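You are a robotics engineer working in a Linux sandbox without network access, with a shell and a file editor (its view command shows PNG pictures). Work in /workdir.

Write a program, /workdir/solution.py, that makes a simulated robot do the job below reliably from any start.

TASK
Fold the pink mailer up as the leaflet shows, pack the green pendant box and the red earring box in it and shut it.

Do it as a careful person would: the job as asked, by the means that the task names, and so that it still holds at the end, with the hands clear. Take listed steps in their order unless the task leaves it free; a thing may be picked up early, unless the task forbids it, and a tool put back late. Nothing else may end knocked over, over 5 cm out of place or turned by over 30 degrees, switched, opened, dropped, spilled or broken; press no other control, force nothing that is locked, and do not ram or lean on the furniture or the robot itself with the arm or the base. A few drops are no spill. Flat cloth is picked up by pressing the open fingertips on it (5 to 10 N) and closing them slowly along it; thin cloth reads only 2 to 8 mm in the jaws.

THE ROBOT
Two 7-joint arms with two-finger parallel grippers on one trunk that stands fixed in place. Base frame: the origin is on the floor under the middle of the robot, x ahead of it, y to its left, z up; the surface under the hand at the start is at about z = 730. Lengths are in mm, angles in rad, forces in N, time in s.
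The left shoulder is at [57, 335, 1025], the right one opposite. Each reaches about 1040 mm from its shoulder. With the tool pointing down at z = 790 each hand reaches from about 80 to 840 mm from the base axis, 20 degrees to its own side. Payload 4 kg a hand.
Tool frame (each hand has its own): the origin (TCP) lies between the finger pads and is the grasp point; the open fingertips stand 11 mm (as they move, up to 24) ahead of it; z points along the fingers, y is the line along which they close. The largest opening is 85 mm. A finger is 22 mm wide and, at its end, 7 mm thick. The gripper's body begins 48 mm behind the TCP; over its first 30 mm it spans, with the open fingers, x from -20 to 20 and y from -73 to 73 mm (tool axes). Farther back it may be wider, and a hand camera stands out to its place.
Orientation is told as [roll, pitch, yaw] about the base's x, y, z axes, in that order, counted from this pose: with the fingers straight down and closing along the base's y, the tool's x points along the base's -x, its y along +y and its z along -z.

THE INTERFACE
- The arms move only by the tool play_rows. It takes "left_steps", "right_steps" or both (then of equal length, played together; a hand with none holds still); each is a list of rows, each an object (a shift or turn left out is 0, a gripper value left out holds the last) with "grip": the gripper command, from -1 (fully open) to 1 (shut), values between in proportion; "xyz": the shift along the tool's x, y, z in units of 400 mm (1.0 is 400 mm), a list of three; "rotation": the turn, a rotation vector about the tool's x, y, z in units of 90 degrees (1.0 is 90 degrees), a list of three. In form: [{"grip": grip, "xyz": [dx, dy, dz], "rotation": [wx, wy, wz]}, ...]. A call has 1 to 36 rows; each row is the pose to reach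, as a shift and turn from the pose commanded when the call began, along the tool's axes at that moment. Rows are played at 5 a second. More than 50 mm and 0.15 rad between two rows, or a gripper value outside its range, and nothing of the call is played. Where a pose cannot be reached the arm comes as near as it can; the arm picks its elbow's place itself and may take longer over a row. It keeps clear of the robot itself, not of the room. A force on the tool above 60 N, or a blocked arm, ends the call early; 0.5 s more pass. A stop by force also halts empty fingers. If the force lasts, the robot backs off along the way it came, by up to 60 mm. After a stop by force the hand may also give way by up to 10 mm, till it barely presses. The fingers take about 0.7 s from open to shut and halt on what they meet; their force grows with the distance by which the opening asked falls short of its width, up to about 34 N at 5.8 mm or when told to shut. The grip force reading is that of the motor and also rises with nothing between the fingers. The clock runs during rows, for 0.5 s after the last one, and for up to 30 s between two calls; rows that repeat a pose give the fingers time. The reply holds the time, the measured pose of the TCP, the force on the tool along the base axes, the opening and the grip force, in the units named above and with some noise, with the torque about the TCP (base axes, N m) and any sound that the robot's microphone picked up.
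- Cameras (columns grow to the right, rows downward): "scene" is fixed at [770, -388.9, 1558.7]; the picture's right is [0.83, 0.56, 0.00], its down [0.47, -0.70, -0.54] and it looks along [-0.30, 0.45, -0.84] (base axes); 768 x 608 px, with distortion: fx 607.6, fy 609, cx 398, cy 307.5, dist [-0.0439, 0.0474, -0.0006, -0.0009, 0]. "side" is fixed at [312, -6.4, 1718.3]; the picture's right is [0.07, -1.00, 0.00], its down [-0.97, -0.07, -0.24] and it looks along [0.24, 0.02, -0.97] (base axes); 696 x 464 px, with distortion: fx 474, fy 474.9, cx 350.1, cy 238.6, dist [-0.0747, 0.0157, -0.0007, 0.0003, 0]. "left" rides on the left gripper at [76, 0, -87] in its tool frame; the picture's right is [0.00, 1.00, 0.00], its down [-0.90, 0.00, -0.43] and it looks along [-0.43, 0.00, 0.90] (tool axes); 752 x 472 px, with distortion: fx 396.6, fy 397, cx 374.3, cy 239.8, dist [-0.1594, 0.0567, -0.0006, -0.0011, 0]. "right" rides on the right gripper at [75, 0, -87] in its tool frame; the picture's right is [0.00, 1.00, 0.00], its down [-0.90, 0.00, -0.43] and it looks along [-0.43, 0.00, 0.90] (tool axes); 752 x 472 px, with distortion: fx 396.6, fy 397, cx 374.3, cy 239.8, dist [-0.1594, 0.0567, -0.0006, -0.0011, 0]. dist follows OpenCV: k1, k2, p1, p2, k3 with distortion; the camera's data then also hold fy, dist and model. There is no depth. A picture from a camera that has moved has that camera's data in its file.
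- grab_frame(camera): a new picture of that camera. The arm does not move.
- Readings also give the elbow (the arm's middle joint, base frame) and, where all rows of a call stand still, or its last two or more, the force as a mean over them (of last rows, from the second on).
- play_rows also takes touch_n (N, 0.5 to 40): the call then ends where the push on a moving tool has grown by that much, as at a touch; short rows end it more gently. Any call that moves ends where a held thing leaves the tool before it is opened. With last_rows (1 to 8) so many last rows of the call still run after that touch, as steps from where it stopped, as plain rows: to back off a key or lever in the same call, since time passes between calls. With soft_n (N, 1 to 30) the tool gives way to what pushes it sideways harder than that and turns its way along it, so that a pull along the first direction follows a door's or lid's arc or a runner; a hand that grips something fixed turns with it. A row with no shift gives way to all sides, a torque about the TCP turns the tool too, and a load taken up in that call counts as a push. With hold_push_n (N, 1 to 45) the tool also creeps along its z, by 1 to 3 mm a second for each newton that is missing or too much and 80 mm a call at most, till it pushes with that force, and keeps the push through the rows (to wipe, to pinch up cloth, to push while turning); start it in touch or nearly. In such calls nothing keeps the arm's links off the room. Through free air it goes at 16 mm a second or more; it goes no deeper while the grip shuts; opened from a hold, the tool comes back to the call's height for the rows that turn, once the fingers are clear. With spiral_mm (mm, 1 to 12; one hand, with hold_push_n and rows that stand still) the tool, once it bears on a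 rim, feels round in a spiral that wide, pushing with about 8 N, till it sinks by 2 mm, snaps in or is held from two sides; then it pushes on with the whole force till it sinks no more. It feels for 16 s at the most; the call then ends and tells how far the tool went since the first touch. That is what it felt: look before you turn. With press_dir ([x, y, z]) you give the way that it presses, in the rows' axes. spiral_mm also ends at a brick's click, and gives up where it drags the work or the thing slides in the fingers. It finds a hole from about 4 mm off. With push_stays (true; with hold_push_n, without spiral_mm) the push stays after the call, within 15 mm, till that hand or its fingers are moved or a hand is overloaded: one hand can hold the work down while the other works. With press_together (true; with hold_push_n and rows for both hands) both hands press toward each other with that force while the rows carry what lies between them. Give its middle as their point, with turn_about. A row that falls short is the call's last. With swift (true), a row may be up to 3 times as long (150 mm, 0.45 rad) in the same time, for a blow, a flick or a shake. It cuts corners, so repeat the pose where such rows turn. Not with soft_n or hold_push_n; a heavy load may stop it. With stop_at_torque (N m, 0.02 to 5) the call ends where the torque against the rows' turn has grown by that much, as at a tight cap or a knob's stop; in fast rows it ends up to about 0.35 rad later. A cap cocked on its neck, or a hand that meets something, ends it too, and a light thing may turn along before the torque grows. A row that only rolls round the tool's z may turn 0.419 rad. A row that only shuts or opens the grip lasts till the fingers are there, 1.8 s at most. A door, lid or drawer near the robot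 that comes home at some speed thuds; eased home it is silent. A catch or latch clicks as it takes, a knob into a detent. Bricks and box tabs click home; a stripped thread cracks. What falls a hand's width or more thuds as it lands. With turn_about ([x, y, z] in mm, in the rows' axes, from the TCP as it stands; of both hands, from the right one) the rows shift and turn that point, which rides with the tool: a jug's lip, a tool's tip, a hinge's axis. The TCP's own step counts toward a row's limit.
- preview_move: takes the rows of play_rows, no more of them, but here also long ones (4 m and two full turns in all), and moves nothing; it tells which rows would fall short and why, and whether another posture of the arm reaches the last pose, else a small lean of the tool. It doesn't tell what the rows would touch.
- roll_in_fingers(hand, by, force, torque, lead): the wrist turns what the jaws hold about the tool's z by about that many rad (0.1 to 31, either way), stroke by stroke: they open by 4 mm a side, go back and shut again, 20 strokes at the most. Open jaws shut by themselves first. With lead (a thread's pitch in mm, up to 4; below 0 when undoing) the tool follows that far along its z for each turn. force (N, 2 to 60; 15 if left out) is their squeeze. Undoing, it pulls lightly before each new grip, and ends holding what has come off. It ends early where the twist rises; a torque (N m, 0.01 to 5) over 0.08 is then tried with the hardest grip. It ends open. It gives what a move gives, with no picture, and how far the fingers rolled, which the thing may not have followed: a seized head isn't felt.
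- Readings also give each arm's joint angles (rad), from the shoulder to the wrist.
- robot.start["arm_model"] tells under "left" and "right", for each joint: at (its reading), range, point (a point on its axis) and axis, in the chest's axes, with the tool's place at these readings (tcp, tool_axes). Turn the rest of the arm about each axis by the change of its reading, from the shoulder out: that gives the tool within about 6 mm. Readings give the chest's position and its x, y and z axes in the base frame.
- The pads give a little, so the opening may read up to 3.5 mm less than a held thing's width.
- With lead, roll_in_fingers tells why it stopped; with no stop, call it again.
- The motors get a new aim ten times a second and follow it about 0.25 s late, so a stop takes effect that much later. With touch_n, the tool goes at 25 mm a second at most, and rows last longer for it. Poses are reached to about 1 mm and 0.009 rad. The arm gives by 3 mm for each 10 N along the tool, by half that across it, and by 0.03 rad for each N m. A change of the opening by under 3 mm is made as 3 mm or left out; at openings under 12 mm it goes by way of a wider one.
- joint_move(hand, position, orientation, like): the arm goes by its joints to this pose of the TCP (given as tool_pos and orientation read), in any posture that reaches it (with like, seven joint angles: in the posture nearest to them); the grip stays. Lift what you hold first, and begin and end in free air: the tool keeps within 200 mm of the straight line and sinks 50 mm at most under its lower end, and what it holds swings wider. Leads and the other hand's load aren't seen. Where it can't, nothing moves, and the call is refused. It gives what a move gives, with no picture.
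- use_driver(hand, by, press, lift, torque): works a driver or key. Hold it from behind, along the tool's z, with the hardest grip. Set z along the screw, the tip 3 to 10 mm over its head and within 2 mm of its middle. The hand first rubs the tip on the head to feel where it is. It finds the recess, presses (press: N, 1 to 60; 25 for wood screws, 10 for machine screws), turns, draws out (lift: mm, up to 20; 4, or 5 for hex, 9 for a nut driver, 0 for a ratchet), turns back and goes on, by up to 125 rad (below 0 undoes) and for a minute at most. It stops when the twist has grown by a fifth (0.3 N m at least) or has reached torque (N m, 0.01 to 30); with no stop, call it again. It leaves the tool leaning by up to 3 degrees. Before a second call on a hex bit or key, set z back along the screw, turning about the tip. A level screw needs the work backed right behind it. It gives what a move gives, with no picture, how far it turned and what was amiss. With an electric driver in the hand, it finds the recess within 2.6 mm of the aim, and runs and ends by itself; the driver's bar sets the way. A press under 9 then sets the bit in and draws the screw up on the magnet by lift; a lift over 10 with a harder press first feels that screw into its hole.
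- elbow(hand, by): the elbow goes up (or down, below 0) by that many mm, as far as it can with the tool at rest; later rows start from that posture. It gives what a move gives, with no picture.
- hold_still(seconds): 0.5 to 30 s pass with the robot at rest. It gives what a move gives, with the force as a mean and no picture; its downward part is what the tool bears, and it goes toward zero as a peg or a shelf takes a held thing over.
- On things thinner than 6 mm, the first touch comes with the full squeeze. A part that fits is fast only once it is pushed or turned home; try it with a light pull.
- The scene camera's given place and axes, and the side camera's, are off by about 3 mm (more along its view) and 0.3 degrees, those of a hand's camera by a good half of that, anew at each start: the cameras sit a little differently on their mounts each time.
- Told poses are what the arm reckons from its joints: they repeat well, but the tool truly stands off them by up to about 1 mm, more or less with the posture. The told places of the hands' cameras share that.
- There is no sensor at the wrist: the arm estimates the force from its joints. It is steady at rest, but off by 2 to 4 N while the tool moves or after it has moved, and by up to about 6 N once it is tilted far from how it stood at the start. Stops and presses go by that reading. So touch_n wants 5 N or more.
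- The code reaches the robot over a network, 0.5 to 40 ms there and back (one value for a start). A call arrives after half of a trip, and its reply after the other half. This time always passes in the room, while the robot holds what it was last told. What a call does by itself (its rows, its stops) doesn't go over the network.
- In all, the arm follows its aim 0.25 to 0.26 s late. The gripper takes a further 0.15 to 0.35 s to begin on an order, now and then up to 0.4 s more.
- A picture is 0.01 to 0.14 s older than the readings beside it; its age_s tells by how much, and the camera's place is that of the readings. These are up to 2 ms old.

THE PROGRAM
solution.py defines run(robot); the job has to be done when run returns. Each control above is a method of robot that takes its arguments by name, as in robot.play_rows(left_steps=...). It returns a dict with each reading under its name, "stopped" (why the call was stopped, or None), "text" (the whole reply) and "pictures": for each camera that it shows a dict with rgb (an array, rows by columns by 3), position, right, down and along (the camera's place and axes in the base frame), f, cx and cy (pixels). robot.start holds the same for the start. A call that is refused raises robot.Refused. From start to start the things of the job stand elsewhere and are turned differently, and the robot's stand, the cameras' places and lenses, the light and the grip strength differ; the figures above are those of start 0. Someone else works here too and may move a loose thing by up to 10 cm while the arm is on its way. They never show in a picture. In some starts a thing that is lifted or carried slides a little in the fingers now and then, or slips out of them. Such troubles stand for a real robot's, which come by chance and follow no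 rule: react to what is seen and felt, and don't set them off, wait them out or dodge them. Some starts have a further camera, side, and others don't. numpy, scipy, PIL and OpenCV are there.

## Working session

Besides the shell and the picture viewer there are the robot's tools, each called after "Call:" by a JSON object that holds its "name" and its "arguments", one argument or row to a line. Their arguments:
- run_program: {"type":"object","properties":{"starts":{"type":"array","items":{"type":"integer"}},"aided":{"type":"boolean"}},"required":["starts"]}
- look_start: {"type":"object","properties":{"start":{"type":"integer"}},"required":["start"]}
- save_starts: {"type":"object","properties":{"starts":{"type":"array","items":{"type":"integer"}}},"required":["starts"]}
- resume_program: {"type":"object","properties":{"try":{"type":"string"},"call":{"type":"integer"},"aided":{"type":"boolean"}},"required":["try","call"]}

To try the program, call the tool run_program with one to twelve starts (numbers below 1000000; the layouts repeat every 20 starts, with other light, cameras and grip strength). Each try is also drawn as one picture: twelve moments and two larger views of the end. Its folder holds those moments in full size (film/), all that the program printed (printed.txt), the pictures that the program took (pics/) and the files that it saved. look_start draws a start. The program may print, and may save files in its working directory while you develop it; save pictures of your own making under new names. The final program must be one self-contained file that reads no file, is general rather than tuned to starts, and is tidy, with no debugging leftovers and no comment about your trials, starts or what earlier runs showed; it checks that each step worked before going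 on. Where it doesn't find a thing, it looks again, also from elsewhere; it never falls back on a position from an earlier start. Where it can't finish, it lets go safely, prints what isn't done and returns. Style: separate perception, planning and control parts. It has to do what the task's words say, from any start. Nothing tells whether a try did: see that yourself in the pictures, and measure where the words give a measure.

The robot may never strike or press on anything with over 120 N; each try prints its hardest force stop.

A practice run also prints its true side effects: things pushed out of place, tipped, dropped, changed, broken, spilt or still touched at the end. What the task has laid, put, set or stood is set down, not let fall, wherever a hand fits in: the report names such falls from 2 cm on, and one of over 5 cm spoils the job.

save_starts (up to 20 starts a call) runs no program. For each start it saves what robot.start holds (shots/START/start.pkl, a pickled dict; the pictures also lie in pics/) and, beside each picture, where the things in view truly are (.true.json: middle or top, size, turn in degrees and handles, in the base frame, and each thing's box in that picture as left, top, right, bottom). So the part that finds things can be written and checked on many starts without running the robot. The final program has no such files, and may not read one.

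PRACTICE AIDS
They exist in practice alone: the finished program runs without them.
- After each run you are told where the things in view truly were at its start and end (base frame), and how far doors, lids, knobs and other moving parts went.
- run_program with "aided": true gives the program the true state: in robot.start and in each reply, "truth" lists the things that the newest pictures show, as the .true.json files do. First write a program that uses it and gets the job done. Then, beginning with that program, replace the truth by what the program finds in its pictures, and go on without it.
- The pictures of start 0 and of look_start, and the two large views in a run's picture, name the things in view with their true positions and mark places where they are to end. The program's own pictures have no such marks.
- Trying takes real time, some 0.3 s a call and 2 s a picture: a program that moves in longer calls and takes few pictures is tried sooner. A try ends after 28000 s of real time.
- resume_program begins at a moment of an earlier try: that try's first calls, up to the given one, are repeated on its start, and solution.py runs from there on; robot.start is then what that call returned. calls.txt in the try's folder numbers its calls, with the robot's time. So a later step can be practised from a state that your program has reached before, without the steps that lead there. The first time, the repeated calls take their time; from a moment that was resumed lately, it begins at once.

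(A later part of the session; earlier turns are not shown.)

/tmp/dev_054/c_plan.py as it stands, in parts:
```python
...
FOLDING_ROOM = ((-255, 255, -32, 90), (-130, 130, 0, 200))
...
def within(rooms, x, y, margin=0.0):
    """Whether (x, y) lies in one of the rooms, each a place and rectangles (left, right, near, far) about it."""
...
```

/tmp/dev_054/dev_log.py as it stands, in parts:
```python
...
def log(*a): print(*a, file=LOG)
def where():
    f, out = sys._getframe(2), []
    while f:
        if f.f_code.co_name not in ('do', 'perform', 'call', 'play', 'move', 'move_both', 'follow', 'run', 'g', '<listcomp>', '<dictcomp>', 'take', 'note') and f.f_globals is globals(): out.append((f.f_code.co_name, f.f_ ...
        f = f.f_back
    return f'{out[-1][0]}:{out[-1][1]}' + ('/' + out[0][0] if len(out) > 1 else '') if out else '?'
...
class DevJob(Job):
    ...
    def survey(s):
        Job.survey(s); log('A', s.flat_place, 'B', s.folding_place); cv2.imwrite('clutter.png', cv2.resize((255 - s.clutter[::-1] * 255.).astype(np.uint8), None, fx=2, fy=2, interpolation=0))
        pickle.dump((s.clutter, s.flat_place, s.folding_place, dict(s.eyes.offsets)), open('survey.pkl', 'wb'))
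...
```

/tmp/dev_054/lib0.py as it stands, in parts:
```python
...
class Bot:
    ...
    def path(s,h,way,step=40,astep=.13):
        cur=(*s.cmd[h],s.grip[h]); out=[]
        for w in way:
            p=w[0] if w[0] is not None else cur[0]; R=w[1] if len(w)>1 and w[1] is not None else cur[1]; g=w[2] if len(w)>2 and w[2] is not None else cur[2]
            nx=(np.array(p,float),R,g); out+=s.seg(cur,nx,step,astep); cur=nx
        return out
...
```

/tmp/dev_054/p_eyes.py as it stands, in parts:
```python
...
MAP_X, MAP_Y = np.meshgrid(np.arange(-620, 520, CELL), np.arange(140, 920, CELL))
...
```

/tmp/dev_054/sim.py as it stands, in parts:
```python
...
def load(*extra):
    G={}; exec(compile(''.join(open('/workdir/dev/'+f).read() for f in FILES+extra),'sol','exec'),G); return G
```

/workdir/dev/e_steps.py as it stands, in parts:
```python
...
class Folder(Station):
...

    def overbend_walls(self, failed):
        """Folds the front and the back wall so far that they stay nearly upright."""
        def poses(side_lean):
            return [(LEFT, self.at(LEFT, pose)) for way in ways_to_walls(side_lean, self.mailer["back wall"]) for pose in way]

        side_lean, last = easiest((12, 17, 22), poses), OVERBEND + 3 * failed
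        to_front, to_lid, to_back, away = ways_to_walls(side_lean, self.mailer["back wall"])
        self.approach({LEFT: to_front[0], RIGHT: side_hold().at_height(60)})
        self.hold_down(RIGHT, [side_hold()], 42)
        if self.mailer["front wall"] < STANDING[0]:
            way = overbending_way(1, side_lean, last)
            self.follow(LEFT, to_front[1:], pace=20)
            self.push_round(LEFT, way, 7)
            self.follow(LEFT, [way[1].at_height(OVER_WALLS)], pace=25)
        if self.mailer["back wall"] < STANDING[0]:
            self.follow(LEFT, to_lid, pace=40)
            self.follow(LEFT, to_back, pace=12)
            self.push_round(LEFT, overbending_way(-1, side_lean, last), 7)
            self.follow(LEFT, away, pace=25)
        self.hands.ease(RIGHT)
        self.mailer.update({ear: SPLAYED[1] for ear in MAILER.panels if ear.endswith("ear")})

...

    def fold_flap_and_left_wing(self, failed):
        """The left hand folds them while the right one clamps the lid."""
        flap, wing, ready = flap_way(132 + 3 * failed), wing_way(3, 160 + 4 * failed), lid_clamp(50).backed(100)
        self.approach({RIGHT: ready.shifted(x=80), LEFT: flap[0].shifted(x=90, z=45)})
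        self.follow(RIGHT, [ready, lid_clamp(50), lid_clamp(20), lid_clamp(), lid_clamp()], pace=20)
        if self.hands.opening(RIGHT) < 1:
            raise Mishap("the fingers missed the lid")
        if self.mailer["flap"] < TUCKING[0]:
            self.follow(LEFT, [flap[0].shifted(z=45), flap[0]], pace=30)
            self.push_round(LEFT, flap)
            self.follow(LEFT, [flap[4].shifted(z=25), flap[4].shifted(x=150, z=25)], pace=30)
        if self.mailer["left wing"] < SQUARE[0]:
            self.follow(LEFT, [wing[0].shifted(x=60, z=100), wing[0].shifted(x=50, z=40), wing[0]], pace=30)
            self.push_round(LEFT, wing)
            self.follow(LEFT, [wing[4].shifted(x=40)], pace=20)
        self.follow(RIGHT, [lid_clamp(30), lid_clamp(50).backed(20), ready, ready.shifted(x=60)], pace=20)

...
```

```bash
cd /workdir/runs; for r in 054_start*; do echo "--- $r $(grep '^A ' $r/log.txt)"; awk '/===== folding the flap/{f=1} /===== folding the right wing/{f=0} f' $r/log.txt | grep -E "^#" | grep -E "push_round|joint_move|unwind" | head -8 | sed -E 's/ R\[[^]]*\]//; s/fold_flap_and_left_wing//' | cut -c1-140; done
```

```text
--- 054_start25 A [-170.  380.    0.] B [-170.  422.    0.]
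#309 t620 unwind:931 
#310 t623 unwind:934 L[-127,-91,291|0,0,-1|w85|j-80,53,-116,114,28,76,108] 
#311 t624 unwind:936 
#317 t639 :1410/push_round L[0,23,154|2,-0,5|w0|j-37,41,-67,109,25,47,52] flap=127 lid=1
#319 t646 :1410/push_round L[0,31,206|2,-0,0|w0|j-39,38,-71,103,21,56,54] flap=75
#322 t655 :1414/push_round L[-41,36,110|-1,-3,-1|w0|j-73,85,-72,124,28,20,95] LW=160 @p-172,426,-1
#324 t662 :1414/push_round L[-98,27,110|-1,-0,0|w0|j-71,83,-74,105,20,52,93] LW=93
--- 054_start29 A [-116.  410.    0.] B [-116.  440.    0.]
#270 t548 unwind:931 
#271 t551 unwind:934 L[-126,-94,292|-0,0,1|w85|j-70,52,-116,115,31,72,96] 
#272 t552 unwind:936 
#278 t568 :1410/push_round L[-0,22,155|-1,0,6|w0|j-28,43,-67,106,30,47,42] flap=126 lid=1 @r-83,439,0 z15 tilt1
#280 t575 :1410/push_round L[-0,29,205|-0,-0,-1|w0|j-30,40,-71,100,25,55,44] flap=74
#283 t584 :1414/push_round L[-40,34,111|-1,1,-1|w0|j-64,83,-69,127,35,7,84] LW=156 @g-151,440,0 z13
#285 t590 :1414/push_round L[-98,25,111|-1,2,-2|w0|j-67,85,-76,110,25,42,84] LW=91
--- 054_start40 A [-62. 380.   0.] B [-62. 410.   0.]
#308 t609 :1410/push_round L[2,24,156|2,-2,4|w0|j-20,41,-67,109,31,43,32] back=90 flap=127 @p-62,400,2 tilt1
#310 t616 :1410/push_round L[1,30,206|0,-1,0|w0|j-23,39,-72,103,28,52,34] flap=75
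#313 t625 :1414/push_round L[-37,35,111|2,-1,1|w0|j-52,75,-59,137,40,-15,75] LW=159 @p-63,402,0 @g-97,405,-1 z13
#315 t632 :1414/push_round L[-95,26,111|3,-0,1|w0|j-63,85,-77,120,34,31,73] LW=93 @g-97,403,-1 z13
--- 054_start42 A [-38. 410.   0.] B [-38. 440.   0.]
#340 t669 :1410/push_round L[1,24,155|1,-1,4|w0|j1,32,-34,101,-0,41,61] flap=128 lid=1
#342 t676 :1410/push_round L[-0,30,205|-0,-0,1|w0|j-0,29,-35,95,-1,50,61] flap=75
#345 t685 :1414/push_round L[-39,36,110|1,-2,-0|w0|j-50,84,-70,130,-25,-10,140] LW=160 @p-38,440,0 @g-71,441,0 z13 @r-4,441,1 z14
#347 t692 :1414/push_round L[-98,28,109|1,0,-0|w0|j-48,66,-52,115,-30,30,131] LW=94 @g-72,439,0 z13
--- 054_start47 A [-110.  380.    0.] B [-110.  398.    0.]
#298 t611 :1410/push_round L[-1,23,154|0,-2,4|w0|j-29,38,-69,115,28,41,37] back=90 flap=127
#300 t618 :1410/push_round L[-1,32,206|0,1,-0|w0|j-33,35,-75,109,23,50,40] flap=75
#303 t627 :1414/push_round L[-41,36,110|-1,-3,-3|w0|j-65,79,-62,138,42,-5,78] LW=159
#305 t634 :1414/push_round L[-100,28,110|1,-1,0|w0|j-73,86,-77,121,32,37,78] LW=93
--- 054_start48 A [-206.  380.    0.] B [-206.  386.    0.]
#332 t650 :1410/push_round L[0,24,154|-0,-1,4|w0|j-47,38,-72,117,24,45,55] flap=128 lid=1 @p-207,381,1 tilt1
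#334 t657 :1410/push_round L[0,31,205|1,-0,-0|w0|j-50,35,-78,111,19,54,57] flap=74
#337 t666 :1414/push_round L[-39,34,111|-2,-4,0|w0|j-83,86,-72,128,30,25,96] LW=159 @g-240,385,-1 z13
#339 t672 :1414/push_round L[-98,25,111|-1,-1,2|w0|j-80,83,-75,109,21,55,95] LW=93 @g-241,383,0 z13
--- 054_start52 A [-230.  380.    0.] B [-230.  428.    0.]
#313 t632 :1410/push_round L[0,23,155|-1,-1,5|w0|j-43,37,-62,110,17,47,67] flap=127 @r-195,427,90 z15 tilt1
#315 t639 :1410/push_round L[-1,31,205|-1,-1,-1|w0|j-45,34,-66,103,14,56,68] flap=74
#318 t648 :1414/push_round L[-40,35,110|-3,-5,1|w0|j-79,82,-69,118,14,29,111] LW=159 @p-229,428,0 @r-195,429,89 z14
#320 t655 :1414/push_round L[-98,29,110|1,-3,2|w0|j-74,78,-67,99,10,58,106] LW=93 @p-229,426,1
--- 054_start54 A [-128.  380.    0.] B [-128.  422.    0.]
#311 t618 unwind:931 
#312 t622 unwind:934 L[-128,-94,292|1,0,2|w85|j-75,53,-120,118,30,72,97] 
#313 t623 unwind:936 
#319 t638 :1410/push_round L[-1,23,154|1,0,6|w0|j-30,40,-67,111,27,44,45] flap=127 lid=0
#321 t646 :1410/push_round L[-1,31,204|1,-0,1|w0|j-33,37,-73,105,24,53,46] flap=74
#324 t654 :1414/push_round L[-41,36,110|-0,-2,2|w0|j-67,83,-69,130,34,8,87] LW=158 @p-127,412,0 @g-163,415,-1 z13
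#326 t662 :1414/push_round L[-99,28,109|2,-0,2|w0|j-70,84,-76,112,24,43,87] LW=93 @p-128,410,0 @g-163,413,-1 z13
--- 054_start55 A [-122.  380.    0.] B [-122.  422.    0.]
#332 t633 :1410/push_round L[-1,23,155|1,2,5|w0|j-29,39,-65,109,25,44,46] flap=128 lid=1 @g-153,415,1 z14 tilt1
#334 t640 :1410/push_round L[-1,31,205|2,2,-1|w0|j-31,36,-70,103,21,53,48] flap=74
#337 t649 :1414/push_round L[-40,35,110|0,0,-1|w0|j-66,82,-68,130,30,7,91] LW=159 @p-123,417,-1 @g-153,418,-1 z13
#339 t656 :1414/push_round L[-98,27,110|0,2,-1|w0|j-68,83,-74,112,21,42,89] LW=94 @p-123,415,0
--- 054_start56 A [-62. 410.   0.] B [-62. 440.   0.]
#296 t593 :1410/push_round L[-0,24,155|2,-2,2|w0|j-120,-40,-115,105,-61,71,118] back=90 flap=127 lid=1
#298 t600 :1410/push_round L[-2,32,205|4,-0,1|w0|j-120,-37,-112,98,-56,77,111] flap=74
#301 t607 :1414/push_round L[-99,34,110|-0,1,-1|w0|j-175,-56,-141,116,-77,96,175] LW=52 @g-97,429,3 z13 ['left hand out of reach, approached
#315 t636 :1414/push_round L[-100,31,112|0,-0,0|w0|j-175,-55,-141,117,-78,96,175] LW=54 @p-61,430,3 @g-96,431,4 z13 @r-28,435,94 z14 ['left 
#329 t664 :1414/push_round L[-98,31,111|0,2,-1|w0|j-175,-55,-141,117,-78,95,175] LW=55 ['left hand out of reach, approached as far as the ar
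#343 t692 :1414/push_round L[-98,32,111|0,-1,-1|w0|j-175,-55,-141,118,-79,95,175] LW=56 ['left hand out of reach, approached as far as the a
#357 t722 :1414/push_round L[-101,30,111|1,-1,1|w0|j-175,-56,-140,117,-79,96,175] LW=52 @p-60,439,5 @g-94,439,6 z13 @r-27,445,96 z14 ['left 
#371 t753 :1414/push_round L[-99,32,112|1,2,-0|w0|j-175,-54,-142,119,-80,94,176] LW=54 ['left hand out of reach, approached as far as the ar
--- 054_start57 A [-68. 380.   0.] B [-68. 416.   0.]
#319 t625 :1410/push_round L[-0,25,155|-1,1,7|w0|j-21,41,-68,109,32,43,31] flap=127
#321 t632 :1410/push_round L[-1,31,205|1,0,0|w0|j-24,39,-72,103,28,52,34] flap=74
#324 t641 :1414/push_round L[-41,36,110|-2,0,0|w0|j-54,76,-60,136,40,-12,75] back=90 LW=159 @p-67,405,0 @g-101,408,0 z13 @r-33,408,91 z14
#326 t648 :1414/push_round L[-98,27,110|4,0,-0|w0|j-64,86,-77,120,35,32,72] LW=94
--- 054_start58 A [-110.  380.    0.] B [-110.  404.    0.]
#315 t620 :1410/push_round L[-2,22,155|1,-1,4|w0|j-28,39,-68,112,28,42,39] flap=125
#317 t627 :1410/push_round L[-2,30,205|0,1,0|w0|j-31,37,-74,106,25,51,40] flap=73
#320 t636 :1414/push_round L[-43,35,110|-1,-3,-3|w0|j-64,80,-64,135,39,-2,81] LW=158 @p-104,401,1 @g-139,404,2 z13 @r-73,407,91 z14
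#322 t643 :1414/push_round L[-99,27,110|1,-1,-0|w0|j-70,85,-76,118,29,37,80] LW=93 @p-105,399,2 @g-140,402,2 z13
```

```bash
cd /workdir/runs; awk '/===== folding the flap/{f=1} /===== folding the right wing/{f=0} f' 054_start56/log.txt | grep -v BOX | head -48 | sed -E 's/fold_flap_and_left_wing//' | cut -c1-220
```

```text
===== folding the flap and the left wing
#291 t582 :1404/turn_to L[-90,77,256|3,-1,-1|w0|j-134,-35,-112,89,-51,87,117] R[207,59,186|-1,-2,1|w50|j-19,36,-16,104,-47,59,-53] 
  CONFIRM False err -0.2,0.9,0.3 n196 m0.97
#294 t587 :1405 R[53,55,119|-2,-2,2|w3|j-3,45,-23,106,-59,38,-52]  @p-63,429,2 @g-98,431,2 z13 @r-30,432,92 z14
#295 t589 :1409 L[-1,77,211|2,-2,1|w0|j-126,-41,-114,90,-58,81,110] 
#296 t593 :1410/push_round L[-0,24,155|2,-2,2|w0|j-120,-40,-115,105,-61,71,118] back=90 flap=127 lid=1
#297 t599 :1410/wait L[0,24,155|2,-2,2|w0|j-120,-40,-115,105,-61,71,118] R[53,57,119|-1,-3,5|w3|j-3,45,-23,106,-59,38,-52] 
#298 t600 :1410/push_round L[-2,32,205|4,-0,1|w0|j-120,-37,-112,98,-56,77,111] flap=74
#299 t602 :1411 L[-152,33,230|1,-1,-1|w0|j-136,-31,-109,102,-48,82,128] 
#300 t605 :1413 L[-106,78,109|2,-1,0|w0|j-170,-63,-132,103,-82,107,166] lid=-1
#301 t607 :1414/push_round L[-99,34,110|-0,1,-1|w0|j-175,-56,-141,116,-77,96,175] LW=52 @g-97,429,3 z13 ['left hand out of reach, approached as far as the arm can: row 10 (row 10: joint 1, 7 at its end (1 is at the s']
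#302 t608 recover:1199/back_out L[-99,34,110|-0,1,-1|w0|j-175,-56,-141,116,-77,96,175] 
#303 t610 recover:1199/back_out L[-147,31,138|3,0,0|w0|j-175,-57,-130,112,-73,106,176] LW=24 @g-98,431,2 z13 ['left hand out of reach, approached as far as the arm can: row 7 (row 7: joint 1, 7 at its end (1 is at the sh
#304 t611 recover:1199/back_out R[52,55,119|-2,-4,0|w3|j-3,45,-22,106,-58,38,-52] 
#305 t613 recover:1199/back_out R[105,56,167|0,-2,3|w17|j-8,38,-19,105,-53,48,-56] 
#306 t615 recover:1199/withdraw R[200,52,251|-3,-3,2|w17|j-18,29,-16,100,-45,67,-61] 
#307 t621 look:1145/views L[-132,-90,292|2,-2,3|w85|j-92,-4,-85,116,-32,71,170] R[124,-29,293|1,-2,1|w85|j-32,50,-102,103,42,65,77] 
  LOOK err 0.5,1.1,0.1 sup 0.83 LW=20/24 flap=74/74 0.4s
#310 t627 :1404/turn_to L[-90,78,256|2,-2,0|w0|j-132,-38,-106,89,-54,90,118] R[209,59,184|-1,-3,2|w51|j-25,39,-26,102,-40,56,-58] 
  CONFIRM False err 0.5,1.1,0.1 n169 m0.94
#313 t630 :1405 R[54,55,118|-0,-1,1|w3|j-8,47,-31,104,-50,35,-58]  @p-63,431,3 @r-30,436,93 z14
#314 t633 :1413 L[-104,76,110|3,-1,1|w0|j-170,-62,-132,104,-82,107,166]  @g-97,433,3 z13
#315 t636 :1414/push_round L[-100,31,112|0,-0,0|w0|j-175,-55,-141,117,-78,96,175] LW=54 @p-61,430,3 @g-96,431,4 z13 @r-28,435,94 z14 ['left hand out of reach, approached as far as the arm can: row 10 (row 10: joint 1, 7 
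#316 t636 recover:1199/back_out L[-100,30,112|0,-0,1|w0|j-175,-55,-141,117,-78,96,175] LS=93
#317 t638 recover:1199/back_out L[-147,29,139|2,-2,1|w0|j-175,-56,-130,114,-73,106,176] LW=27 @g-97,433,3 z13 ['left hand out of reach, approached as far as the arm can: row 7 (row 7: joint 1, 7 at its end (1 is at the s
#318 t639 recover:1199/back_out R[54,55,119|-1,-1,1|w3|j-8,47,-30,105,-50,34,-58]  @p-63,431,3 @r-30,436,93 z15
#319 t641 recover:1199/back_out R[106,57,166|-1,-1,0|w17|j-14,41,-29,104,-45,44,-61] 
#320 t644 recover:1199/withdraw R[201,53,251|-0,-3,-0|w17|j-24,31,-25,99,-40,64,-65] 
#321 t650 look:1145/views L[-132,-90,293|1,-1,-0|w85|j-94,-6,-85,115,-34,72,172] R[126,-30,293|1,-2,-1|w85|j-31,54,-105,102,47,69,73] 
  LOOK err 0.4,2.4,0.8 sup 0.84 LW=25/27 flap=74/74 0.4s
#324 t655 :1404/turn_to L[-91,78,256|1,-1,3|w0|j-132,-39,-105,89,-56,91,118] R[209,63,185|0,-2,0|w51|j-22,39,-22,100,-41,58,-57] 
  CONFIRM False err 0.4,2.4,0.8 n169 m0.93
#327 t659 :1405 R[54,56,119|-1,-2,-0|w3|j-6,47,-27,103,-51,37,-57]  @p-62,434,3 @g-96,435,4 z13 @r-28,440,94 z14
#328 t662 :1413 L[-103,78,110|1,0,1|w0|j-170,-62,-132,104,-83,107,165] 
#329 t664 :1414/push_round L[-98,31,111|0,2,-1|w0|j-175,-55,-141,117,-78,95,175] LW=55 ['left hand out of reach, approached as far as the arm can: row 10 (row 10: joint 1, 7 at its end (1 is at the s']
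#330 t665 recover:1199/back_out L[-98,31,111|1,2,-2|w0|j-175,-55,-141,117,-78,95,175] 
#331 t667 recover:1199/back_out L[-146,27,139|3,-1,1|w0|j-175,-56,-130,114,-74,106,175] LW=29 ['left hand out of reach, approached as far as the arm can: row 7 (row 7: joint 1, 7 at its end (1 is at the sho']
#332 t667 recover:1199/back_out R[54,54,120|-1,-1,-1|w3|j-6,47,-27,103,-51,37,-57] 
#333 t670 recover:1199/back_out R[107,56,167|-1,-2,2|w17|j-12,40,-26,103,-46,47,-61] 
#334 t672 recover:1199/withdraw R[203,51,251|-1,-1,1|w17|j-22,31,-22,97,-41,66,-63] 
#335 t678 look:1145/views L[-132,-87,292|3,-2,-1|w85|j-96,-5,-89,115,-32,71,170] R[126,-32,293|2,-1,-0|w85|j-29,57,-108,102,50,72,70] 
  LOOK err 0.8,1.8,0.5 sup 0.85 LW=27/29 flap=75/74 0.4s
#338 t683 :1404/turn_to L[-90,78,255|0,-2,2|w0|j-133,-38,-107,89,-54,90,116] R[209,61,185|0,-2,1|w51|j-22,39,-23,99,-40,59,-57] 
  CONFIRM False err 0.8,1.8,0.5 n175 m0.95
#341 t687 :1405 R[55,55,118|-1,-1,2|w3|j-6,47,-27,102,-49,39,-58]  @p-62,436,4 @g-96,437,5 z13 @r-28,442,95 z14
#342 t690 :1413 L[-103,79,109|3,-1,0|w0|j-170,-62,-132,105,-83,106,165] 
#343 t692 :1414/push_round L[-98,32,111|0,-1,-1|w0|j-175,-55,-141,118,-79,95,175] LW=56 ['left hand out of reach, approached as far as the arm can: row 10 (row 10: joint 1, 7 at its end (1 is at the s']
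#344 t693 recover:1199/back_out L[-98,32,111|0,-1,-1|w0|j-175,-55,-141,118,-79,95,175] 
```

```bash
cd /workdir/runs; cat > /tmp/post.py <<'E'
import re,sys,glob,numpy as np
from collections import defaultdict
D=defaultdict(list)
for r in sorted(glob.glob('/workdir/runs/054_start*')):
    name=None; last=None
    for l in open(r+'/log.txt'):
        if l.startswith('====='):
            name=l[6:].strip()
            if last: D[name].append((r[-2:],last))
        if 'views' in l:
            m=re.findall(r'([LR])\[[^\]]*\|j([-0-9,]*)\]',l)
            if len(m)==2: last={h:np.array(list(map(int,j.split(',')))) for h,j in m}
for n,v in D.items():
    print(n)
    for h in 'LR': print('  ',h,'j2',[int(x[1][h][1]) for x in v],'j1',[int(x[1][h][0]) for x in v], 'j6',min(int(x[1][h][5]) for x in v))
E
python3 /tmp/post.py | cut -c1-190
```

```text
raising the front wall
   L j2 [78, 38, 25, 31, 16, 73, -66, 16, 83, 33, 4, 17] j1 [-64, -60, -41, -25, -39, -59, 116, -52, -47, -34, -12, -43] j6 67
   R j2 [18, 28, 68, 38, 21, 65, 22, 21, 23, 39, 14, 20] j1 [26, 6, -13, -19, 7, 10, 5, 9, 16, -5, -6, 6] j6 48
raising the back wall
   L j2 [68, 30, 16, 34, 0, 48, 7, 59, 72, 36, 62, -1] j1 [-80, -81, -68, -49, 12, -82, -109, -75, -66, -59, -67, -32] j6 61
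   R j2 [37, 35, 46, 39, 35, 52, 20, 34, 39, 42, 31, 34] j1 [-3, -8, -20, -27, -17, 9, 4, -15, -9, -12, -26, -21] j6 50
setting both walls upright
   L j2 [-63, 1, -19, 0, -6, -68, 26, -1, -1, 0, -5, -5] j1 [103, -18, 81, -7, -8, 98, -96, -31, -40, -15, 32, -8] j6 58
   R j2 [17, 38, 43, 41, 39, 23, 22, 36, 26, 40, 39, 40] j1 [59, -23, -36, -38, -27, 3, 35, -21, -18, -33, -34, -26] j6 -59
folding the right ears in
   L j2 [36, 35, 36, 35, 40, 47, 35, 39, 1, 23, 35, 38] j1 [-90, -80, -74, -64, -83, -96, -95, -83, -127, -76, -76, -84] j6 58
   R j2 [42, 43, 46, 48, 41, 40, 43, 42, 37, 44, 41, 44] j1 [-12, -23, -34, -37, -27, -6, 0, -21, -23, -33, -33, -25] j6 55
folding the left ears in
   L j2 [61, 61, 62, 61, 65, 69, 49, 63, 64, 62, 58, 63] j1 [-75, -63, -53, -47, -61, -77, -90, -65, -63, -51, -58, -63] j6 74
   R j2 [17, 14, 43, 45, 9, 39, 22, 13, 39, 41, 39, 41] j1 [52, 34, -35, -37, 37, -6, 58, 43, -23, -33, -34, -25] j6 -58
raising the left side
   L j2 [54, 52, 49, 50, 50, 54, 48, 52, 51, 51, 49, 50] j1 [-79, -69, -63, -56, -75, -91, -90, -74, -73, -60, -65, -74] j6 66
   R j2 [41, 40, 46, 46, 36, 39, 41, 38, 42, 44, 43, 44] j1 [-12, -22, -34, -37, -27, -6, 0, -21, -23, -33, -33, -25] j6 53
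rolling the left side into its slots
   L j2 [48, 46, 43, 44, 44, 47, 44, 46, 46, 45, 43, 44] j1 [-83, -73, -68, -59, -80, -96, -92, -78, -77, -63, -70, -80] j6 62
   R j2 [41, 42, 46, 46, 42, 39, 42, 41, 42, 46, 47, 43] j1 [-13, -23, -34, -37, -26, -6, 0, -21, -23, -32, -32, -25] j6 55
raising the right side
   L j2 [52, 48, 46, 46, 49, 52, 54, 49, 49, 48, 46, 45] j1 [-81, -72, -66, -58, -76, -92, -87, -76, -75, -62, -68, -77] j6 64
   R j2 [40, 44, 46, 45, 42, 38, 41, 41, 43, 45, 45, 42] j1 [-13, -23, -35, -37, -27, -6, 0, -22, -23, -33, -33, -27] j6 54
rolling the right side into its slots
   L j2 [65, 59, 60, 0, 65, 71, 57, 64, 66, 1, 63, 64] j1 [-71, -64, -54, -49, -61, -75, -86, -63, -61, -113, -53, -60] j6 64
   R j2 [39, 41, 40, 41, 39, 36, 39, 39, 41, 42, 42, 38] j1 [-12, -23, -36, -39, -27, -5, 0, -22, -23, -33, -34, -28] j6 53
packing the green pendant box
   L j2 [65, 65, 63, -1, 66, 72, 58, 67, 65, 1, 63, 66] j1 [-71, -60, -52, -42, -61, -75, -87, -62, -63, -113, -52, -58] j6 65
   R j2 [27, 30, 47, 33, 49, 25, 31, 23, 50, 41, 47, 49] j1 [-5, -19, -34, -39, -24, 2, 7, -15, -21, -33, -33, -25] j6 48
packing the red earring box
   L j2 [58, 57, 56, 1, 59, 62, 49, 60, 53, 17, 56, 60] j1 [-77, -66, -58, -34, -68, -85, -92, -69, -73, -82, -59, -65] j6 59
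   R j2 [27, 21, 47, 36, 39, 18, 24, 20, 41, 46, 43, 41] j1 [-5, -10, -35, -39, -27, 19, 18, -10, -23, -33, -34, -28] j6 48
folding the flap and the left wing
   L j2 [53, 53, 51, 1, 55, 58, 46, 53, 51, 18, 52, 53] j1 [-80, -69, -62, -34, -72, -89, -91, -75, -74, -82, -63, -71] j6 59
   R j2 [20, 15, 43, 36, 22, 19, 28, 13, 37, 34, 41, 24] j1 [10, 6, -36, -38, -25, 12, 10, 18, -23, -34, -35, -25] j6 47
folding the right wing
   L j2 [52, 52, 51, 2, 53, 56, 47, 52, 50, 51, 52] j1 [-81, -70, -63, -53, -74, -91, -91, -76, -76, -64, -72] j6 64
   R j2 [40, 34, 60, 51, 24, 31, 42, 32, 44, 54, 27] j1 [-12, -23, -28, -36, -26, -4, -1, -21, -23, -30, -27] j6 49
shutting the lid
   L j2 [62, 3, 62, 0, 64, 69, 52, 65, 63, 63, 65] j1 [-73, -71, -52, -19, -62, -78, -88, -64, -64, -52, -59] j6 64
   R j2 [35, 32, 7, 51, 23, 28, 35, 29, 37, 56, 25] j1 [-11, -22, 15, -36, -25, -2, 2, -21, -24, -30, -26] j6 -57
```

```bash
cd /workdir/runs; awk '/===== setting both/{f=1} /===== folding the right ears/{f=0} f' 054_start48/log.txt | grep -v BOX | head -40 | sed -E 's/overbend_walls//; s/approached as far as the arm can//' | cut -c1-200; echo; for r in 054_start*; do echo "$r $(grep '^A ' $r/log.txt | sed 's/.*B//')"; awk '/===== setting both/{f=1} /===== folding the right ears/{f=0} f' $r/log.txt | grep -E "^#" | grep -v "unwind\|views\|press\|wait" | grep -o "L\[[^]]*\]" | sed -E 's/\|[^|]*\|w[0-9]*//' | awk -F'j' '{split($2,a,","); if(a[4]+0>m){m=a[4]+0; s=$0}} END{print "   maxj4",s}'; done
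```

```text
===== setting both walls upright
#79 t140 unwind:931 L[-127,-96,399|-1,-0,-1|w85|j99,-58,41,102,25,100,94] 
#80 t149 unwind:934 L[-126,-96,399|0,-1,-1|w85|j-86,52,-130,100,21,95,106] R[129,-26,292|-1,-0,0|w85|j3,23,-54,96,5,48,96] 
#81 t150 unwind:936 L[-126,-96,291|-1,-2,0|w85|j-86,60,-123,116,30,83,105] 
#82 t157 :1312/turn_to L[46,-133,101|-1,-0,-0|w0|j-114,-17,-125,142,-47,36,28] R[143,-2,60|-2,2,-1|w76|j69,47,48,115,-86,55,-55] 
  CONFIRM False err -0.0,-2.4,0.2 n220 m0.95
#85 t158 :1313/hold_down R[143,-1,10|-1,1,0|w76|j67,53,45,115,-94,54,-48] 
#86 t159 :1313/press R[143,-2,7|-2,0,23|w81|j66,54,44,116,-96,54,-45] 
#87 t160 :1313/press R[143,-3,7|-0,-2,39|w85|j66,54,44,116,-97,54,-45] 
#88 t161 :1313/press R[143,-3,7|-2,-1,40|w85|j66,54,43,116,-97,54,-44] 
  CONFIRM False err -0.0,-2.4,0.2 n122 m0.79
#91 t163 :1316 L[46,-134,60|-1,-1,-0|w0|j-114,-30,-121,145,-69,40,52] R[143,-3,7|-2,-1,40|w85|j66,54,43,116,-98,54,-44]  ['left hand out of reach, : row 3 (row 3: the arm would meet the other arm; sho
#92 t164 recover:1199/back_out L[46,-134,60|-1,-1,-0|w0|j-114,-30,-121,145,-69,40,52] R[143,-3,7|-2,-1,40|w85|j66,54,43,116,-98,54,-44] 
#93 t165 recover:1199/back_out L[32,-134,129|0,1,-0|w0|j-97,-15,-103,140,-41,43,25] R[143,-3,7|-2,-1,40|w85|j66,54,43,116,-98,54,-44] 
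#94 t166 recover:1199/back_out R[143,-3,8|2,0,7|w78|j66,54,44,116,-97,55,-45] 
#95 t168 recover:1199/back_out R[158,-3,32|-2,1,0|w76|j66,50,46,118,-93,55,-45]  STOP stopped in row 5 (right hand): the held thing left the tool; the commanded 
#96 t169 recover:1199/back_out R[175,-3,66|-2,0,-1|w76|j65,44,48,120,-87,55,-48] 
#97 t177 look:1145/views L[-127,-96,292|-0,-0,-1|w85|j65,-28,71,119,0,72,153] R[127,-26,293|-2,1,-0|w85|j-5,35,-77,96,29,52,75] 
  LOOK err 0.4,-2.2,0.2 sup 0.96 back=53/53 front=52/53 0.4s
#100 t178 unwind:931 L[-127,-97,400|1,-1,-2|w85|j59,-27,58,102,-3,90,147] 
#101 t188 unwind:934 L[-127,-97,400|0,-0,-0|w85|j-86,52,-131,100,21,95,106] R[127,-27,293|-1,2,-1|w85|j-5,35,-77,96,29,52,75] 
#102 t189 unwind:936 L[-127,-97,292|-0,-1,-1|w85|j-86,60,-124,116,30,83,105] 
#103 t194 :1312/turn_to L[45,-133,100|-1,0,1|w0|j-114,-17,-126,142,-47,35,26] R[144,-2,60|-0,1,-1|w76|j56,40,27,114,-78,39,-58] 
  CONFIRM False err 0.4,-2.2,0.2 n222 m0.95
#106 t195 :1313/hold_down R[144,-1,10|-2,1,1|w76|j53,47,23,115,-89,37,-47] 
#107 t196 :1313/press R[144,-2,7|-0,0,24|w81|j52,47,22,116,-92,37,-44] 
#108 t198 :1313/press R[144,-2,7|-0,-0,37|w84|j52,48,22,116,-93,37,-43] 
#109 t198 :1313/press R[144,-2,6|-0,-1,41|w85|j52,48,22,116,-93,37,-42] 
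  CONFIRM False err 0.4,-2.2,0.2 n123 m0.76
#112 t201 :1316 L[47,-132,48|1,-1,1|w0|j-103,-61,-86,145,-74,80,66] R[143,-2,6|-0,-1,40|w85|j52,48,22,116,-93,37,-42]  ['left hand out of reach, : row 4 (row 4: joint 4 at its end (1 is at the should'
#113 t205 :1317/push_round L[45,-28,31|-4,-16,26|w0|j-125,-46,-120,129,-72,55,56] R[144,-3,6|-0,-1,41|w85|j52,48,22,116,-94,37,-42] front=142 LFE=-7 RFE=-7 RI=2
#114 t213 :1317/wait L[45,-24,25|-2,-7,10|w0|j-125,-47,-120,129,-73,54,56] R[144,-3,6|0,-1,41|w85|j52,48,22,116,-94,37,-42] front=151 LFE=-38 RFE=-38
#115 t215 :1317/push_round L[45,-82,48|-1,1,-1|w0|j-118,-40,-116,137,-71,51,56] R[143,-3,6|0,-1,41|w85|j52,48,22,116,-94,37,-42] front=88 LFE=-17 RFE=-17
#116 t216 :1318 L[45,-82,99|-1,0,-2|w0|j-109,-32,-107,134,-58,53,43] R[143,-3,6|-0,-1,41|w85|j52,48,22,116,-94,37,-42] 
#117 t220 :1320 L[43,230,134|-1,-1,0|w0|j-138,-51,-117,86,-63,70,33] R[143,-3,6|0,-1,41|w85|j52,48,22,116,-94,37,-42] 
#118 t226 :1321 L[45,51,103|-1,0,0|w0|j-145,-60,-125,78,-48,102,25] R[143,-3,6|0,-0,41|w85|j52,48,22,116,-94,37,-42] back=96 lid=4
#119 t230 :1322/push_round L[45,27,33|0,13,22|w0|j-129,-48,-121,121,-71,56,52] R[143,-3,6|0,-0,41|w85|j52,48,22,116,-94,37,-42] back=141 LBE=-6 lid=0 RBE=-6
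#120 t237 :1322/wait L[45,24,27|0,9,11|w0|j-129,-48,-122,121,-71,56,52] R[143,-2,6|0,-1,41|w85|j52,48,22,116,-94,37,-42] back=150 front=85 LBE=-32 RBE=-32
#121 t239 :1322/push_round L[45,63,45|-0,-0,1|w0|j-145,-63,-127,81,-51,93,27] R[143,-2,6|0,-1,42|w85|j52,48,22,116,-94,37,-42] back=93 LBE=-14 RBE=-14
#122 t243 :1323 L[-142,108,264|0,-0,-0|w0|j-164,-29,-116,97,-51,88,58] R[143,-2,6|0,-0,41|w85|j52,48,22,116,-94,37,-42] back=87

054_start25  [-170.  422.    0.]
   maxj4 L[43,-131,30|j10,32,-25,139,20,6,-50]
054_start29  [-116.  440.    0.]
   maxj4 L[46,-133,30|j19,34,-24,131,22,11,-60]
054_start40  [-62. 410.   0.]
   maxj4 L[47,-131,30|j-109,-37,-142,128,-69,33,22]
054_start42  [-38. 440.   0.]
   maxj4 L[46,-130,30|j20,39,-28,129,6,2,-47]
054_start47  [-110.  398.    0.]
   maxj4 L[44,-133,30|j-117,-32,-148,136,-73,27,33]
054_start48  [-206.  386.    0.]
   maxj4 L[46,-134,60|j-114,-30,-121,145,-69,40,52]
054_start52  [-230.  428.    0.]
   maxj4 L[46,-132,30|j0,30,-22,142,-8,6,-11]
054_start54  [-128.  422.    0.]
   maxj4 L[43,-134,30|j-109,-40,-127,135,-77,43,44]
054_start55  [-122.  422.    0.]
   maxj4 L[46,-132,30|j-109,-40,-128,133,-76,42,40]
054_start56  [-62. 440.   0.]
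   maxj4 L[46,-130,30|j16,38,-29,131,5,1,-42]
054_start57  [-68. 416.   0.]
   maxj4 L[46,-134,30|j-107,-38,-137,128,-72,37,27]
054_start58  [-110.  404.    0.]
   maxj4 L[45,-131,30|j-116,-34,-144,135,-74,30,34]
```

```bash
cd /workdir/runs; cat > /tmp/lim.py <<'E'
import re,sys,glob,numpy as np
from collections import defaultdict
lo=np.array([-175,-126,-175,2,-175,-117,-175]); hi=np.array([175,126,175,145,175,117,175])
D=defaultdict(dict)
for r in sorted(sum([glob.glob('/workdir/runs/'+p+'_start*') for p in sys.argv[1:]],[])):
    name='survey'
    for l in open(r+'/log.txt'):
        if l.startswith('====='): name=l[6:].strip()
        if not l.startswith('#'): continue
        for h,j in re.findall(r'([LR])\[[^\]]*\|j([-0-9,]*)\]',l):
            q=np.array(list(map(int,j.split(',')))); m=np.minimum(q-lo,hi-q); k=tuple(int(i)+1 for i in np.where(m<=3)[0])
            if k: D[(name,h,k,l.split()[2].split('/')[-1][:22])][r.split('start')[-1]]=1
for k,v in D.items(): print(k,list(v))
E
python3 /tmp/lim.py 054 | tr -d "'" | cut -c1-150
```

```text
(raising the front wall, L, (7,), views) [47, 52, 58]
(folding the right wing, L, (3,), press) [47]
(folding the right wing, L, (3,), fold_right_wing:1423) [47]
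(folding the right wing, L, (3,), push_round) [47]
(folding the right wing, L, (3,), wait) [47]
(folding the right wing, L, (3,), fold_right_wing:1425) [47]
(folding the right wing, L, (3,), ease) [47]
(setting both walls upright, L, (4,), turn_to) [48]
(setting both walls upright, L, (4,), overbend_walls:1316) [48, 52]
(setting both walls upright, L, (4,), back_out) [48]
(folding the right wing, L, (4,), press) [48]
(folding the right wing, L, (4,), fold_right_wing:1423) [48]
(folding the right wing, L, (4,), push_round) [48]
(folding the right wing, L, (4,), wait) [48]
(folding the right wing, L, (4,), fold_right_wing:1425) [48]
(raising the front wall, L, (7,), settle) [52]
(folding the left ears in, L, (7,), fold_ears:1341) [52]
(raising the back wall, L, (7,), views) [54, 55, 58]
(setting both walls upright, L, (7,), views) [55]
(folding the flap and the left wing, L, (1, 7), push_round) [56]
(folding the flap and the left wing, L, (1, 7), back_out) [56]
(folding the flap and the left wing, L, (7,), views) [56]
(survey, L, (7,), views) [57]
```

```bash
cd /workdir/dev; cat > /tmp/cl.py <<'E'
import sys; sys.path.insert(0,'/workdir/dev')
import pickle,cv2,numpy as np
from sim import *
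G=load(); globals().update(G)
ims=[]
for r in ('054_start48','054_start52','054_start56','054_start42'):
    c,A,B,off=pickle.load(open(f'/workdir/runs/{r}/survey.pkl','rb'))
    im=np.dstack([(255-c*200).astype(np.uint8)]*3)
    im[within([(B,FOLDING_ROOM)],MAP_X,MAP_Y)]//=np.array([2,1,1],np.uint8)
    ims.append(cv2.resize(im[::-1],None,fx=2,fy=2,interpolation=0)); print(r,A,B,MAP_X.min(),MAP_X.max(),MAP_Y.min(),MAP_Y.max())
cv2.imwrite('/workdir/view/z.png',np.vstack([np.hstack(ims[:2]),np.hstack(ims[2:])]))
E
python3 /tmp/cl.py; cat sim.py; python3 -c "
import pickle; S=pickle.load(open('/workdir/dev/shirts.pkl','rb')); print({i:tuple(round(x) for x in S[i]) for i in range(20)})"
```

```text
054_start48 [-206.  380.    0.] [-206.  386.    0.] -620.0 514.0 140.0 914.0
054_start52 [-230.  380.    0.] [-230.  428.    0.] -620.0 514.0 140.0 914.0
054_start56 [-62. 410.   0.] [-62. 440.   0.] -620.0 514.0 140.0 914.0
054_start42 [-38. 410.   0.] [-38. 440.   0.] -620.0 514.0 140.0 914.0
import sys,time,numpy as np; sys.path.insert(0,'/workdir/dev')
FILES=('a_head.py','p_see.py','p_eyes.py','b_pose.py','c_plan.py','d_ctl.py','e_steps.py')
def load(*extra):
    G={}; exec(compile(''.join(open('/workdir/dev/'+f).read() for f in FILES+extra),'sol','exec'),G); return G
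{0: (298, 523), 1: (298, 473), 2: (348, 573), 3: (298, 423), 4: (148, 473), 5: (198, 423), 6: (348, 423), 7: (248, 523), 8: (148, 523), 9: (248, 573), 10: (348, 573), 11: (298, 423), 12: (148, 473), 13: (298, 473), 14: (248, 473), 15: (248, 473), 16: (298, 573), 17: (298, 473), 18: (248, 523), 19: (148, 473)}
```

View /workdir/view/z.png

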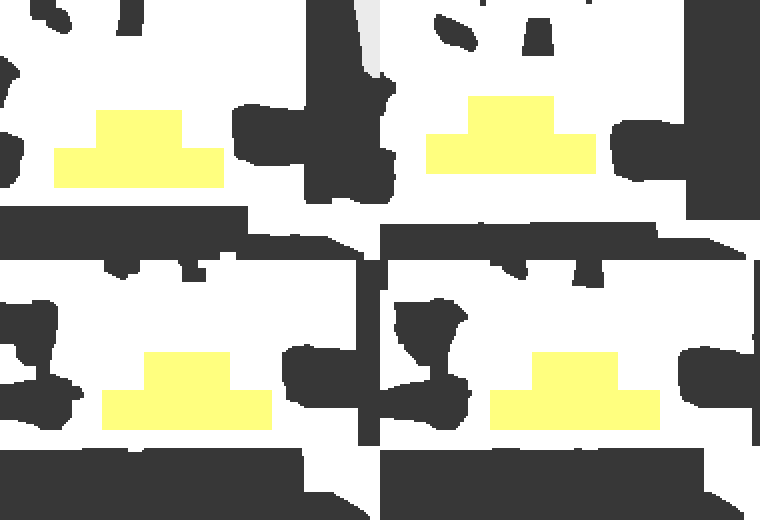

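```bash
cd /workdir/runs; awk '/===== packing the green/{f=1} /===== packing the red/{f=0} f' 054_start55/log.txt | sed 's/|j[-0-9,]*\]/]/g' | cut -c1-170 | head -70
```

```text
===== packing the green pendant box
#249 t519 pack:1537/turn_to L[-240,-16,269|1,2,-1|w85] R[241,-25,269|0,-0,-0|w85] 
#250 t521 pack:1537/pick R[235,170,150|-0,-2,0|w70] 
#251 t522 pack:1537/reach_round R[221,171,124|1,-2,0|w70] 
  BOX gre 0.7,0.5,-0.1
#253 t523 pack:1537/reach_round R[219,219,105|0,-2,0|w70] 
#254 t526 pack:1537/touches R[221,225,34|-0,-1,1|w70] 
  BOX gre 0.4,0.1,-0.2
#256 t528 pack:1537/touches R[222,226,5|-1,-0,1|w70] 
#257 t530 pack:1537/pick R[221,227,6|-0,-2,1|w49] 
#258 t531 pack:1537/pick R[222,227,53|-0,-1,-1|w49] 
#259 t534 pack:1542 R[235,-16,52|0,-1,2|w36]  @g111,408,-1 z10 STOP stopped in row 10 (right hand): the held thing left the tool; the commanded
#260 t534 recover:1199/back_out L[-240,-17,270|1,1,1|w85] 
#261 t536 recover:1199/back_out L[-240,-17,270|1,1,1|w85] 
#262 t536 recover:1199/back_out R[235,-16,50|0,-1,2|w0] 
#263 t538 recover:1199/back_out R[235,-22,124|-0,-0,-1|w14] 
#264 t541 look:1145/views L[-126,-96,292|0,-0,-1|w85] R[128,-25,292|-0,-2,1|w85] 
  LOOK err 1.5,-1.8,-0.4 sup 0.97  0.1s
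  BOX gre None
  BOX red 1.2,-6.2,0.9
#267 t542 pack:1537/turn_to L[-239,-17,270|-1,2,-1|w85] R[242,-26,270|0,-1,-0|w85] 
#268 t546 pack:1537/pick R[237,171,150|-1,-2,-0|w72] 
#269 t546 pack:1537/reach_round R[223,170,125|-0,-2,2|w72] 
  BOX gre None
#271 t547 pack:1537/back_out L[-239,-17,270|-0,2,-0|w85] 
#272 t548 pack:1537/back_out L[-239,-17,270|-0,2,-0|w85] 
#273 t549 pack:1537/back_out R[223,170,125|-0,-2,2|w72] 
#274 t552 pack:1537/back_out R[223,140,188|-1,-1,0|w72] 
#275 t554 pack:1537/views L[-126,-26,292|1,2,1|w85] R[128,-26,292|-1,0,-1|w85] 
  BOX gre -0.4,-2.9,-0.5
#280 t555 recover:1199/back_out L[-126,-26,292|2,1,2|w85] 
#281 t556 recover:1199/back_out L[-126,-26,292|2,1,2|w85] 
#282 t557 recover:1199/back_out R[128,-26,292|-1,0,-1|w85] 
#283 t558 recover:1199/back_out R[128,-26,292|-1,0,-1|w85] 
#284 t559 look:1145/views L[-126,-96,292|1,2,-0|w85] R[128,-26,292|-1,-1,-1|w85] 
  LOOK err 1.5,-1.7,-0.4 sup 0.97  0.1s
  BOX gre -0.5,-2.8,-0.5
  BOX red 1.3,-6.1,1.3
#287 t562 pack:1537/turn_to L[-239,-17,270|0,1,0|w85] R[241,-26,270|0,0,0|w85] 
#288 t564 pack:1537/pick R[237,-64,150|-0,-2,1|w70] 
#289 t565 pack:1537/reach_round R[235,-65,124|-1,-2,2|w70] 
  BOX gre 0.7,0.9,-0.1
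#291 t566 pack:1537/reach_round R[235,-14,106|-1,-1,0|w70] 
#292 t570 pack:1537/touches R[236,-8,35|0,-1,0|w70] 
  BOX gre 0.3,0.4,-0.2
#294 t572 pack:1537/touches R[235,-7,7|1,-1,1|w70] 
#295 t574 pack:1537/pick R[236,-6,7|0,-1,-0|w49] 
#296 t575 pack:1537/pick R[236,-6,54|-1,-2,-2|w49] 
#297 t576 pack:1542 R[237,-15,54|-0,-1,-1|w49]  @g113,399,-1 z56
  CONFIRM False err 1.5,-1.7,-0.4 n213 m0.97
#300 t579 pack:1544 R[-15,-2,88|1,-2,-1|w49]  @g-138,412,-1 z90 tilt13
#301 t581 pack:1545/set_down R[-29,1,28|0,-2,1|w49]  @g-152,415,-1 z31 tilt13
#302 t582 pack:1545/set_down R[-31,2,16|-0,-2,2|w49]  @g-155,416,-1 z18 tilt13 STOP stopped in row 1 (right hand): the force on the tool changed by as much as 
#303 t585 pack:1545/set_down R[-12,-6,99|-0,-1,-2|w55] 
#304 t588 look:1145/views L[-125,-96,292|0,0,1|w85] R[129,-25,291|-2,-2,2|w85] 
  LOOK err 2.3,-1.7,-0.3 sup 0.95  0.1s
  BOX gre 0.8,0.1,-1.1
  BOX red 1.2,-5.6,1.1
```

```bash
cd /workdir/dev; cat p_eyes.py
```

```text
SIGHTED = 0.55
CELL = 6.0
MAP_X, MAP_Y = np.meshgrid(np.arange(-620, 520, CELL), np.arange(140, 920, CELL))


class Eyes:
    """Takes pictures and finds the mailer, the boxes and the free table in them."""

    def __init__(self, robot):
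        self.robot = robot
        self.fixed = [camera for camera in robot.start["pictures"] if camera not in SIGN]
        self.offsets = defaultdict(lambda: np.zeros(6))

    def first_pictures(self):
        return [Picture(camera, data) for camera, data in self.robot.start["pictures"].items()]

    def take(self, *cameras):
        return [Picture(camera, self.robot.grab_frame(camera=camera)["pictures"][camera]) for camera in cameras]

    def search_mailer(self, state, pictures, reach, turning):
        """The state moved to where the pictures show most of the mailer's colour."""
        fit, points = Fit(MAILER, state, pictures, self.offsets), MAILER.skin(state_at((0, 0, 0), state), 20)
        yaws = state["yaw"] + np.arange(-turning, turning, 5)
        fit.search(points, np.full(len(points), 1 / len(points)), place_of(state), reach, yaws, 7)
        return fit.state

    def calibrate(self, blank, pictures):
        """Learns the hand cameras' offsets from several views of the flat blank; gives its state, or None
        if the views disagree."""
        fit = Fit(MAILER, blank, pictures, self.offsets).refine().refine(cameras=list(SIGN), widths=(6, 3, 3))
        if min(Fit(MAILER, fit.state, [picture], fit.offsets).support() for picture in pictures) < SIGHTED:
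            return None
        self.offsets = fit.offsets
        return fit.state

    def follow_mailer(self, state, pictures, hinges, locked):
        """The mailer's state, starting from the expected one. These hinges may have any fold up to the one
        given for each, and the locked ones have just the one given. None if the mailer isn't seen."""
        freedom = {name: 15 if name in hinges else 4 for name in list(MAILER.panels)[1:] if name in hinges or name not in locked}

        def settled(first):
            fit = Fit(MAILER, first, pictures, self.offsets).refine({name: min(5, size) for name, size in freedom.items()})
            for hinge, most in hinges.items():
                fit.scan(hinge, np.arange(most, -34, -4))
            fit.refine(freedom, widths=(6, 4, 3))
            fit.state.update({hinge: min(fit.state[hinge], most) for hinge, most in hinges.items()})
            return fit

        fit = settled(state_at(place_of(state), {**state, **locked}))
        if fit.support() < 0.7:
            fit = max(fit, settled(self.search_mailer(fit.state, pictures, 150, 45)), key=Fit.support)
        return fit.state if fit.support() > SIGHTED else None

    def has_moved(self, state, pictures):
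        """Whether close views, which may show little of the mailer, speak against this state."""
        fit = Fit(MAILER, state, pictures, self.offsets)
        if len(fit.strengths()) < 25:
            return False
        before = fit.support()
        after = fit.refine({name: 3 for name in list(MAILER.panels)[1:]}, widths=(24, 12, 6, 4)).support()
        shifted = (np.abs(place_of(fit.state) - place_of(state)) > (6, 6, 3.5)).any()
        return max(before, after) < 0.45 or shifted and after > before

    def find_box(self, box, pictures, centre, reach):
        """The box's place, or None. Only the hands' pictures tell it exactly. At the centre, where it is
        expected, the box may be half hidden."""
        fit = Fit(box, box.state((0, 0, 0)), pictures, self.offsets)
        likeness = fit.search(*box.probes(), centre, reach, range(-90, 90, 10), 4)
        rough, fit.pictures = place_of(fit.state), [picture for picture in pictures if picture.camera in SIGN]
        distance = min(np.linalg.norm(picture.eye[:2] - rough[:2]) / 2 + picture.eye[2] for picture in fit.pictures)
        fit.refine(widths=(int(4500 / distance), int(2200 / distance), 7, 5))
        if likeness * fit.support(4) > (0.15 if np.linalg.norm((place_of(fit.state) - centre)[:2]) < 18 else 0.3):
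            return place_of(fit.state)
        return rough if likeness > 0.55 and len(fit.pictures) < len(pictures) else None

    def clutter(self, pictures, blank, boxes):
        """A map of the bench: 1 where most pictures show something else than bare table, the blank or a
        box, a little where none shows anything."""
        points = np.dstack([MAP_X, MAP_Y, 0 * MAP_X])
        seen = np.array([picture.read("not table", picture.pixels(points, self.offsets)) for picture in pictures])
        views = np.isfinite(seen).sum(axis=0)
        clutter = np.where(views, np.nansum(seen, axis=0) > 0.55 * views, 0.1)
        covered = MAILER.panel_at((points - vec(blank["x"], blank["y"], 0)) @ spin(blank["yaw"])) >= 0
        for x, y, _ in boxes:
            covered |= np.hypot(MAP_X - x, MAP_Y - y) < 50
        clutter = np.where(ndimage.binary_dilation(covered, iterations=2), 0, clutter)
        return ndimage.grey_closing(ndimage.grey_opening(clutter, 3), 7)
```

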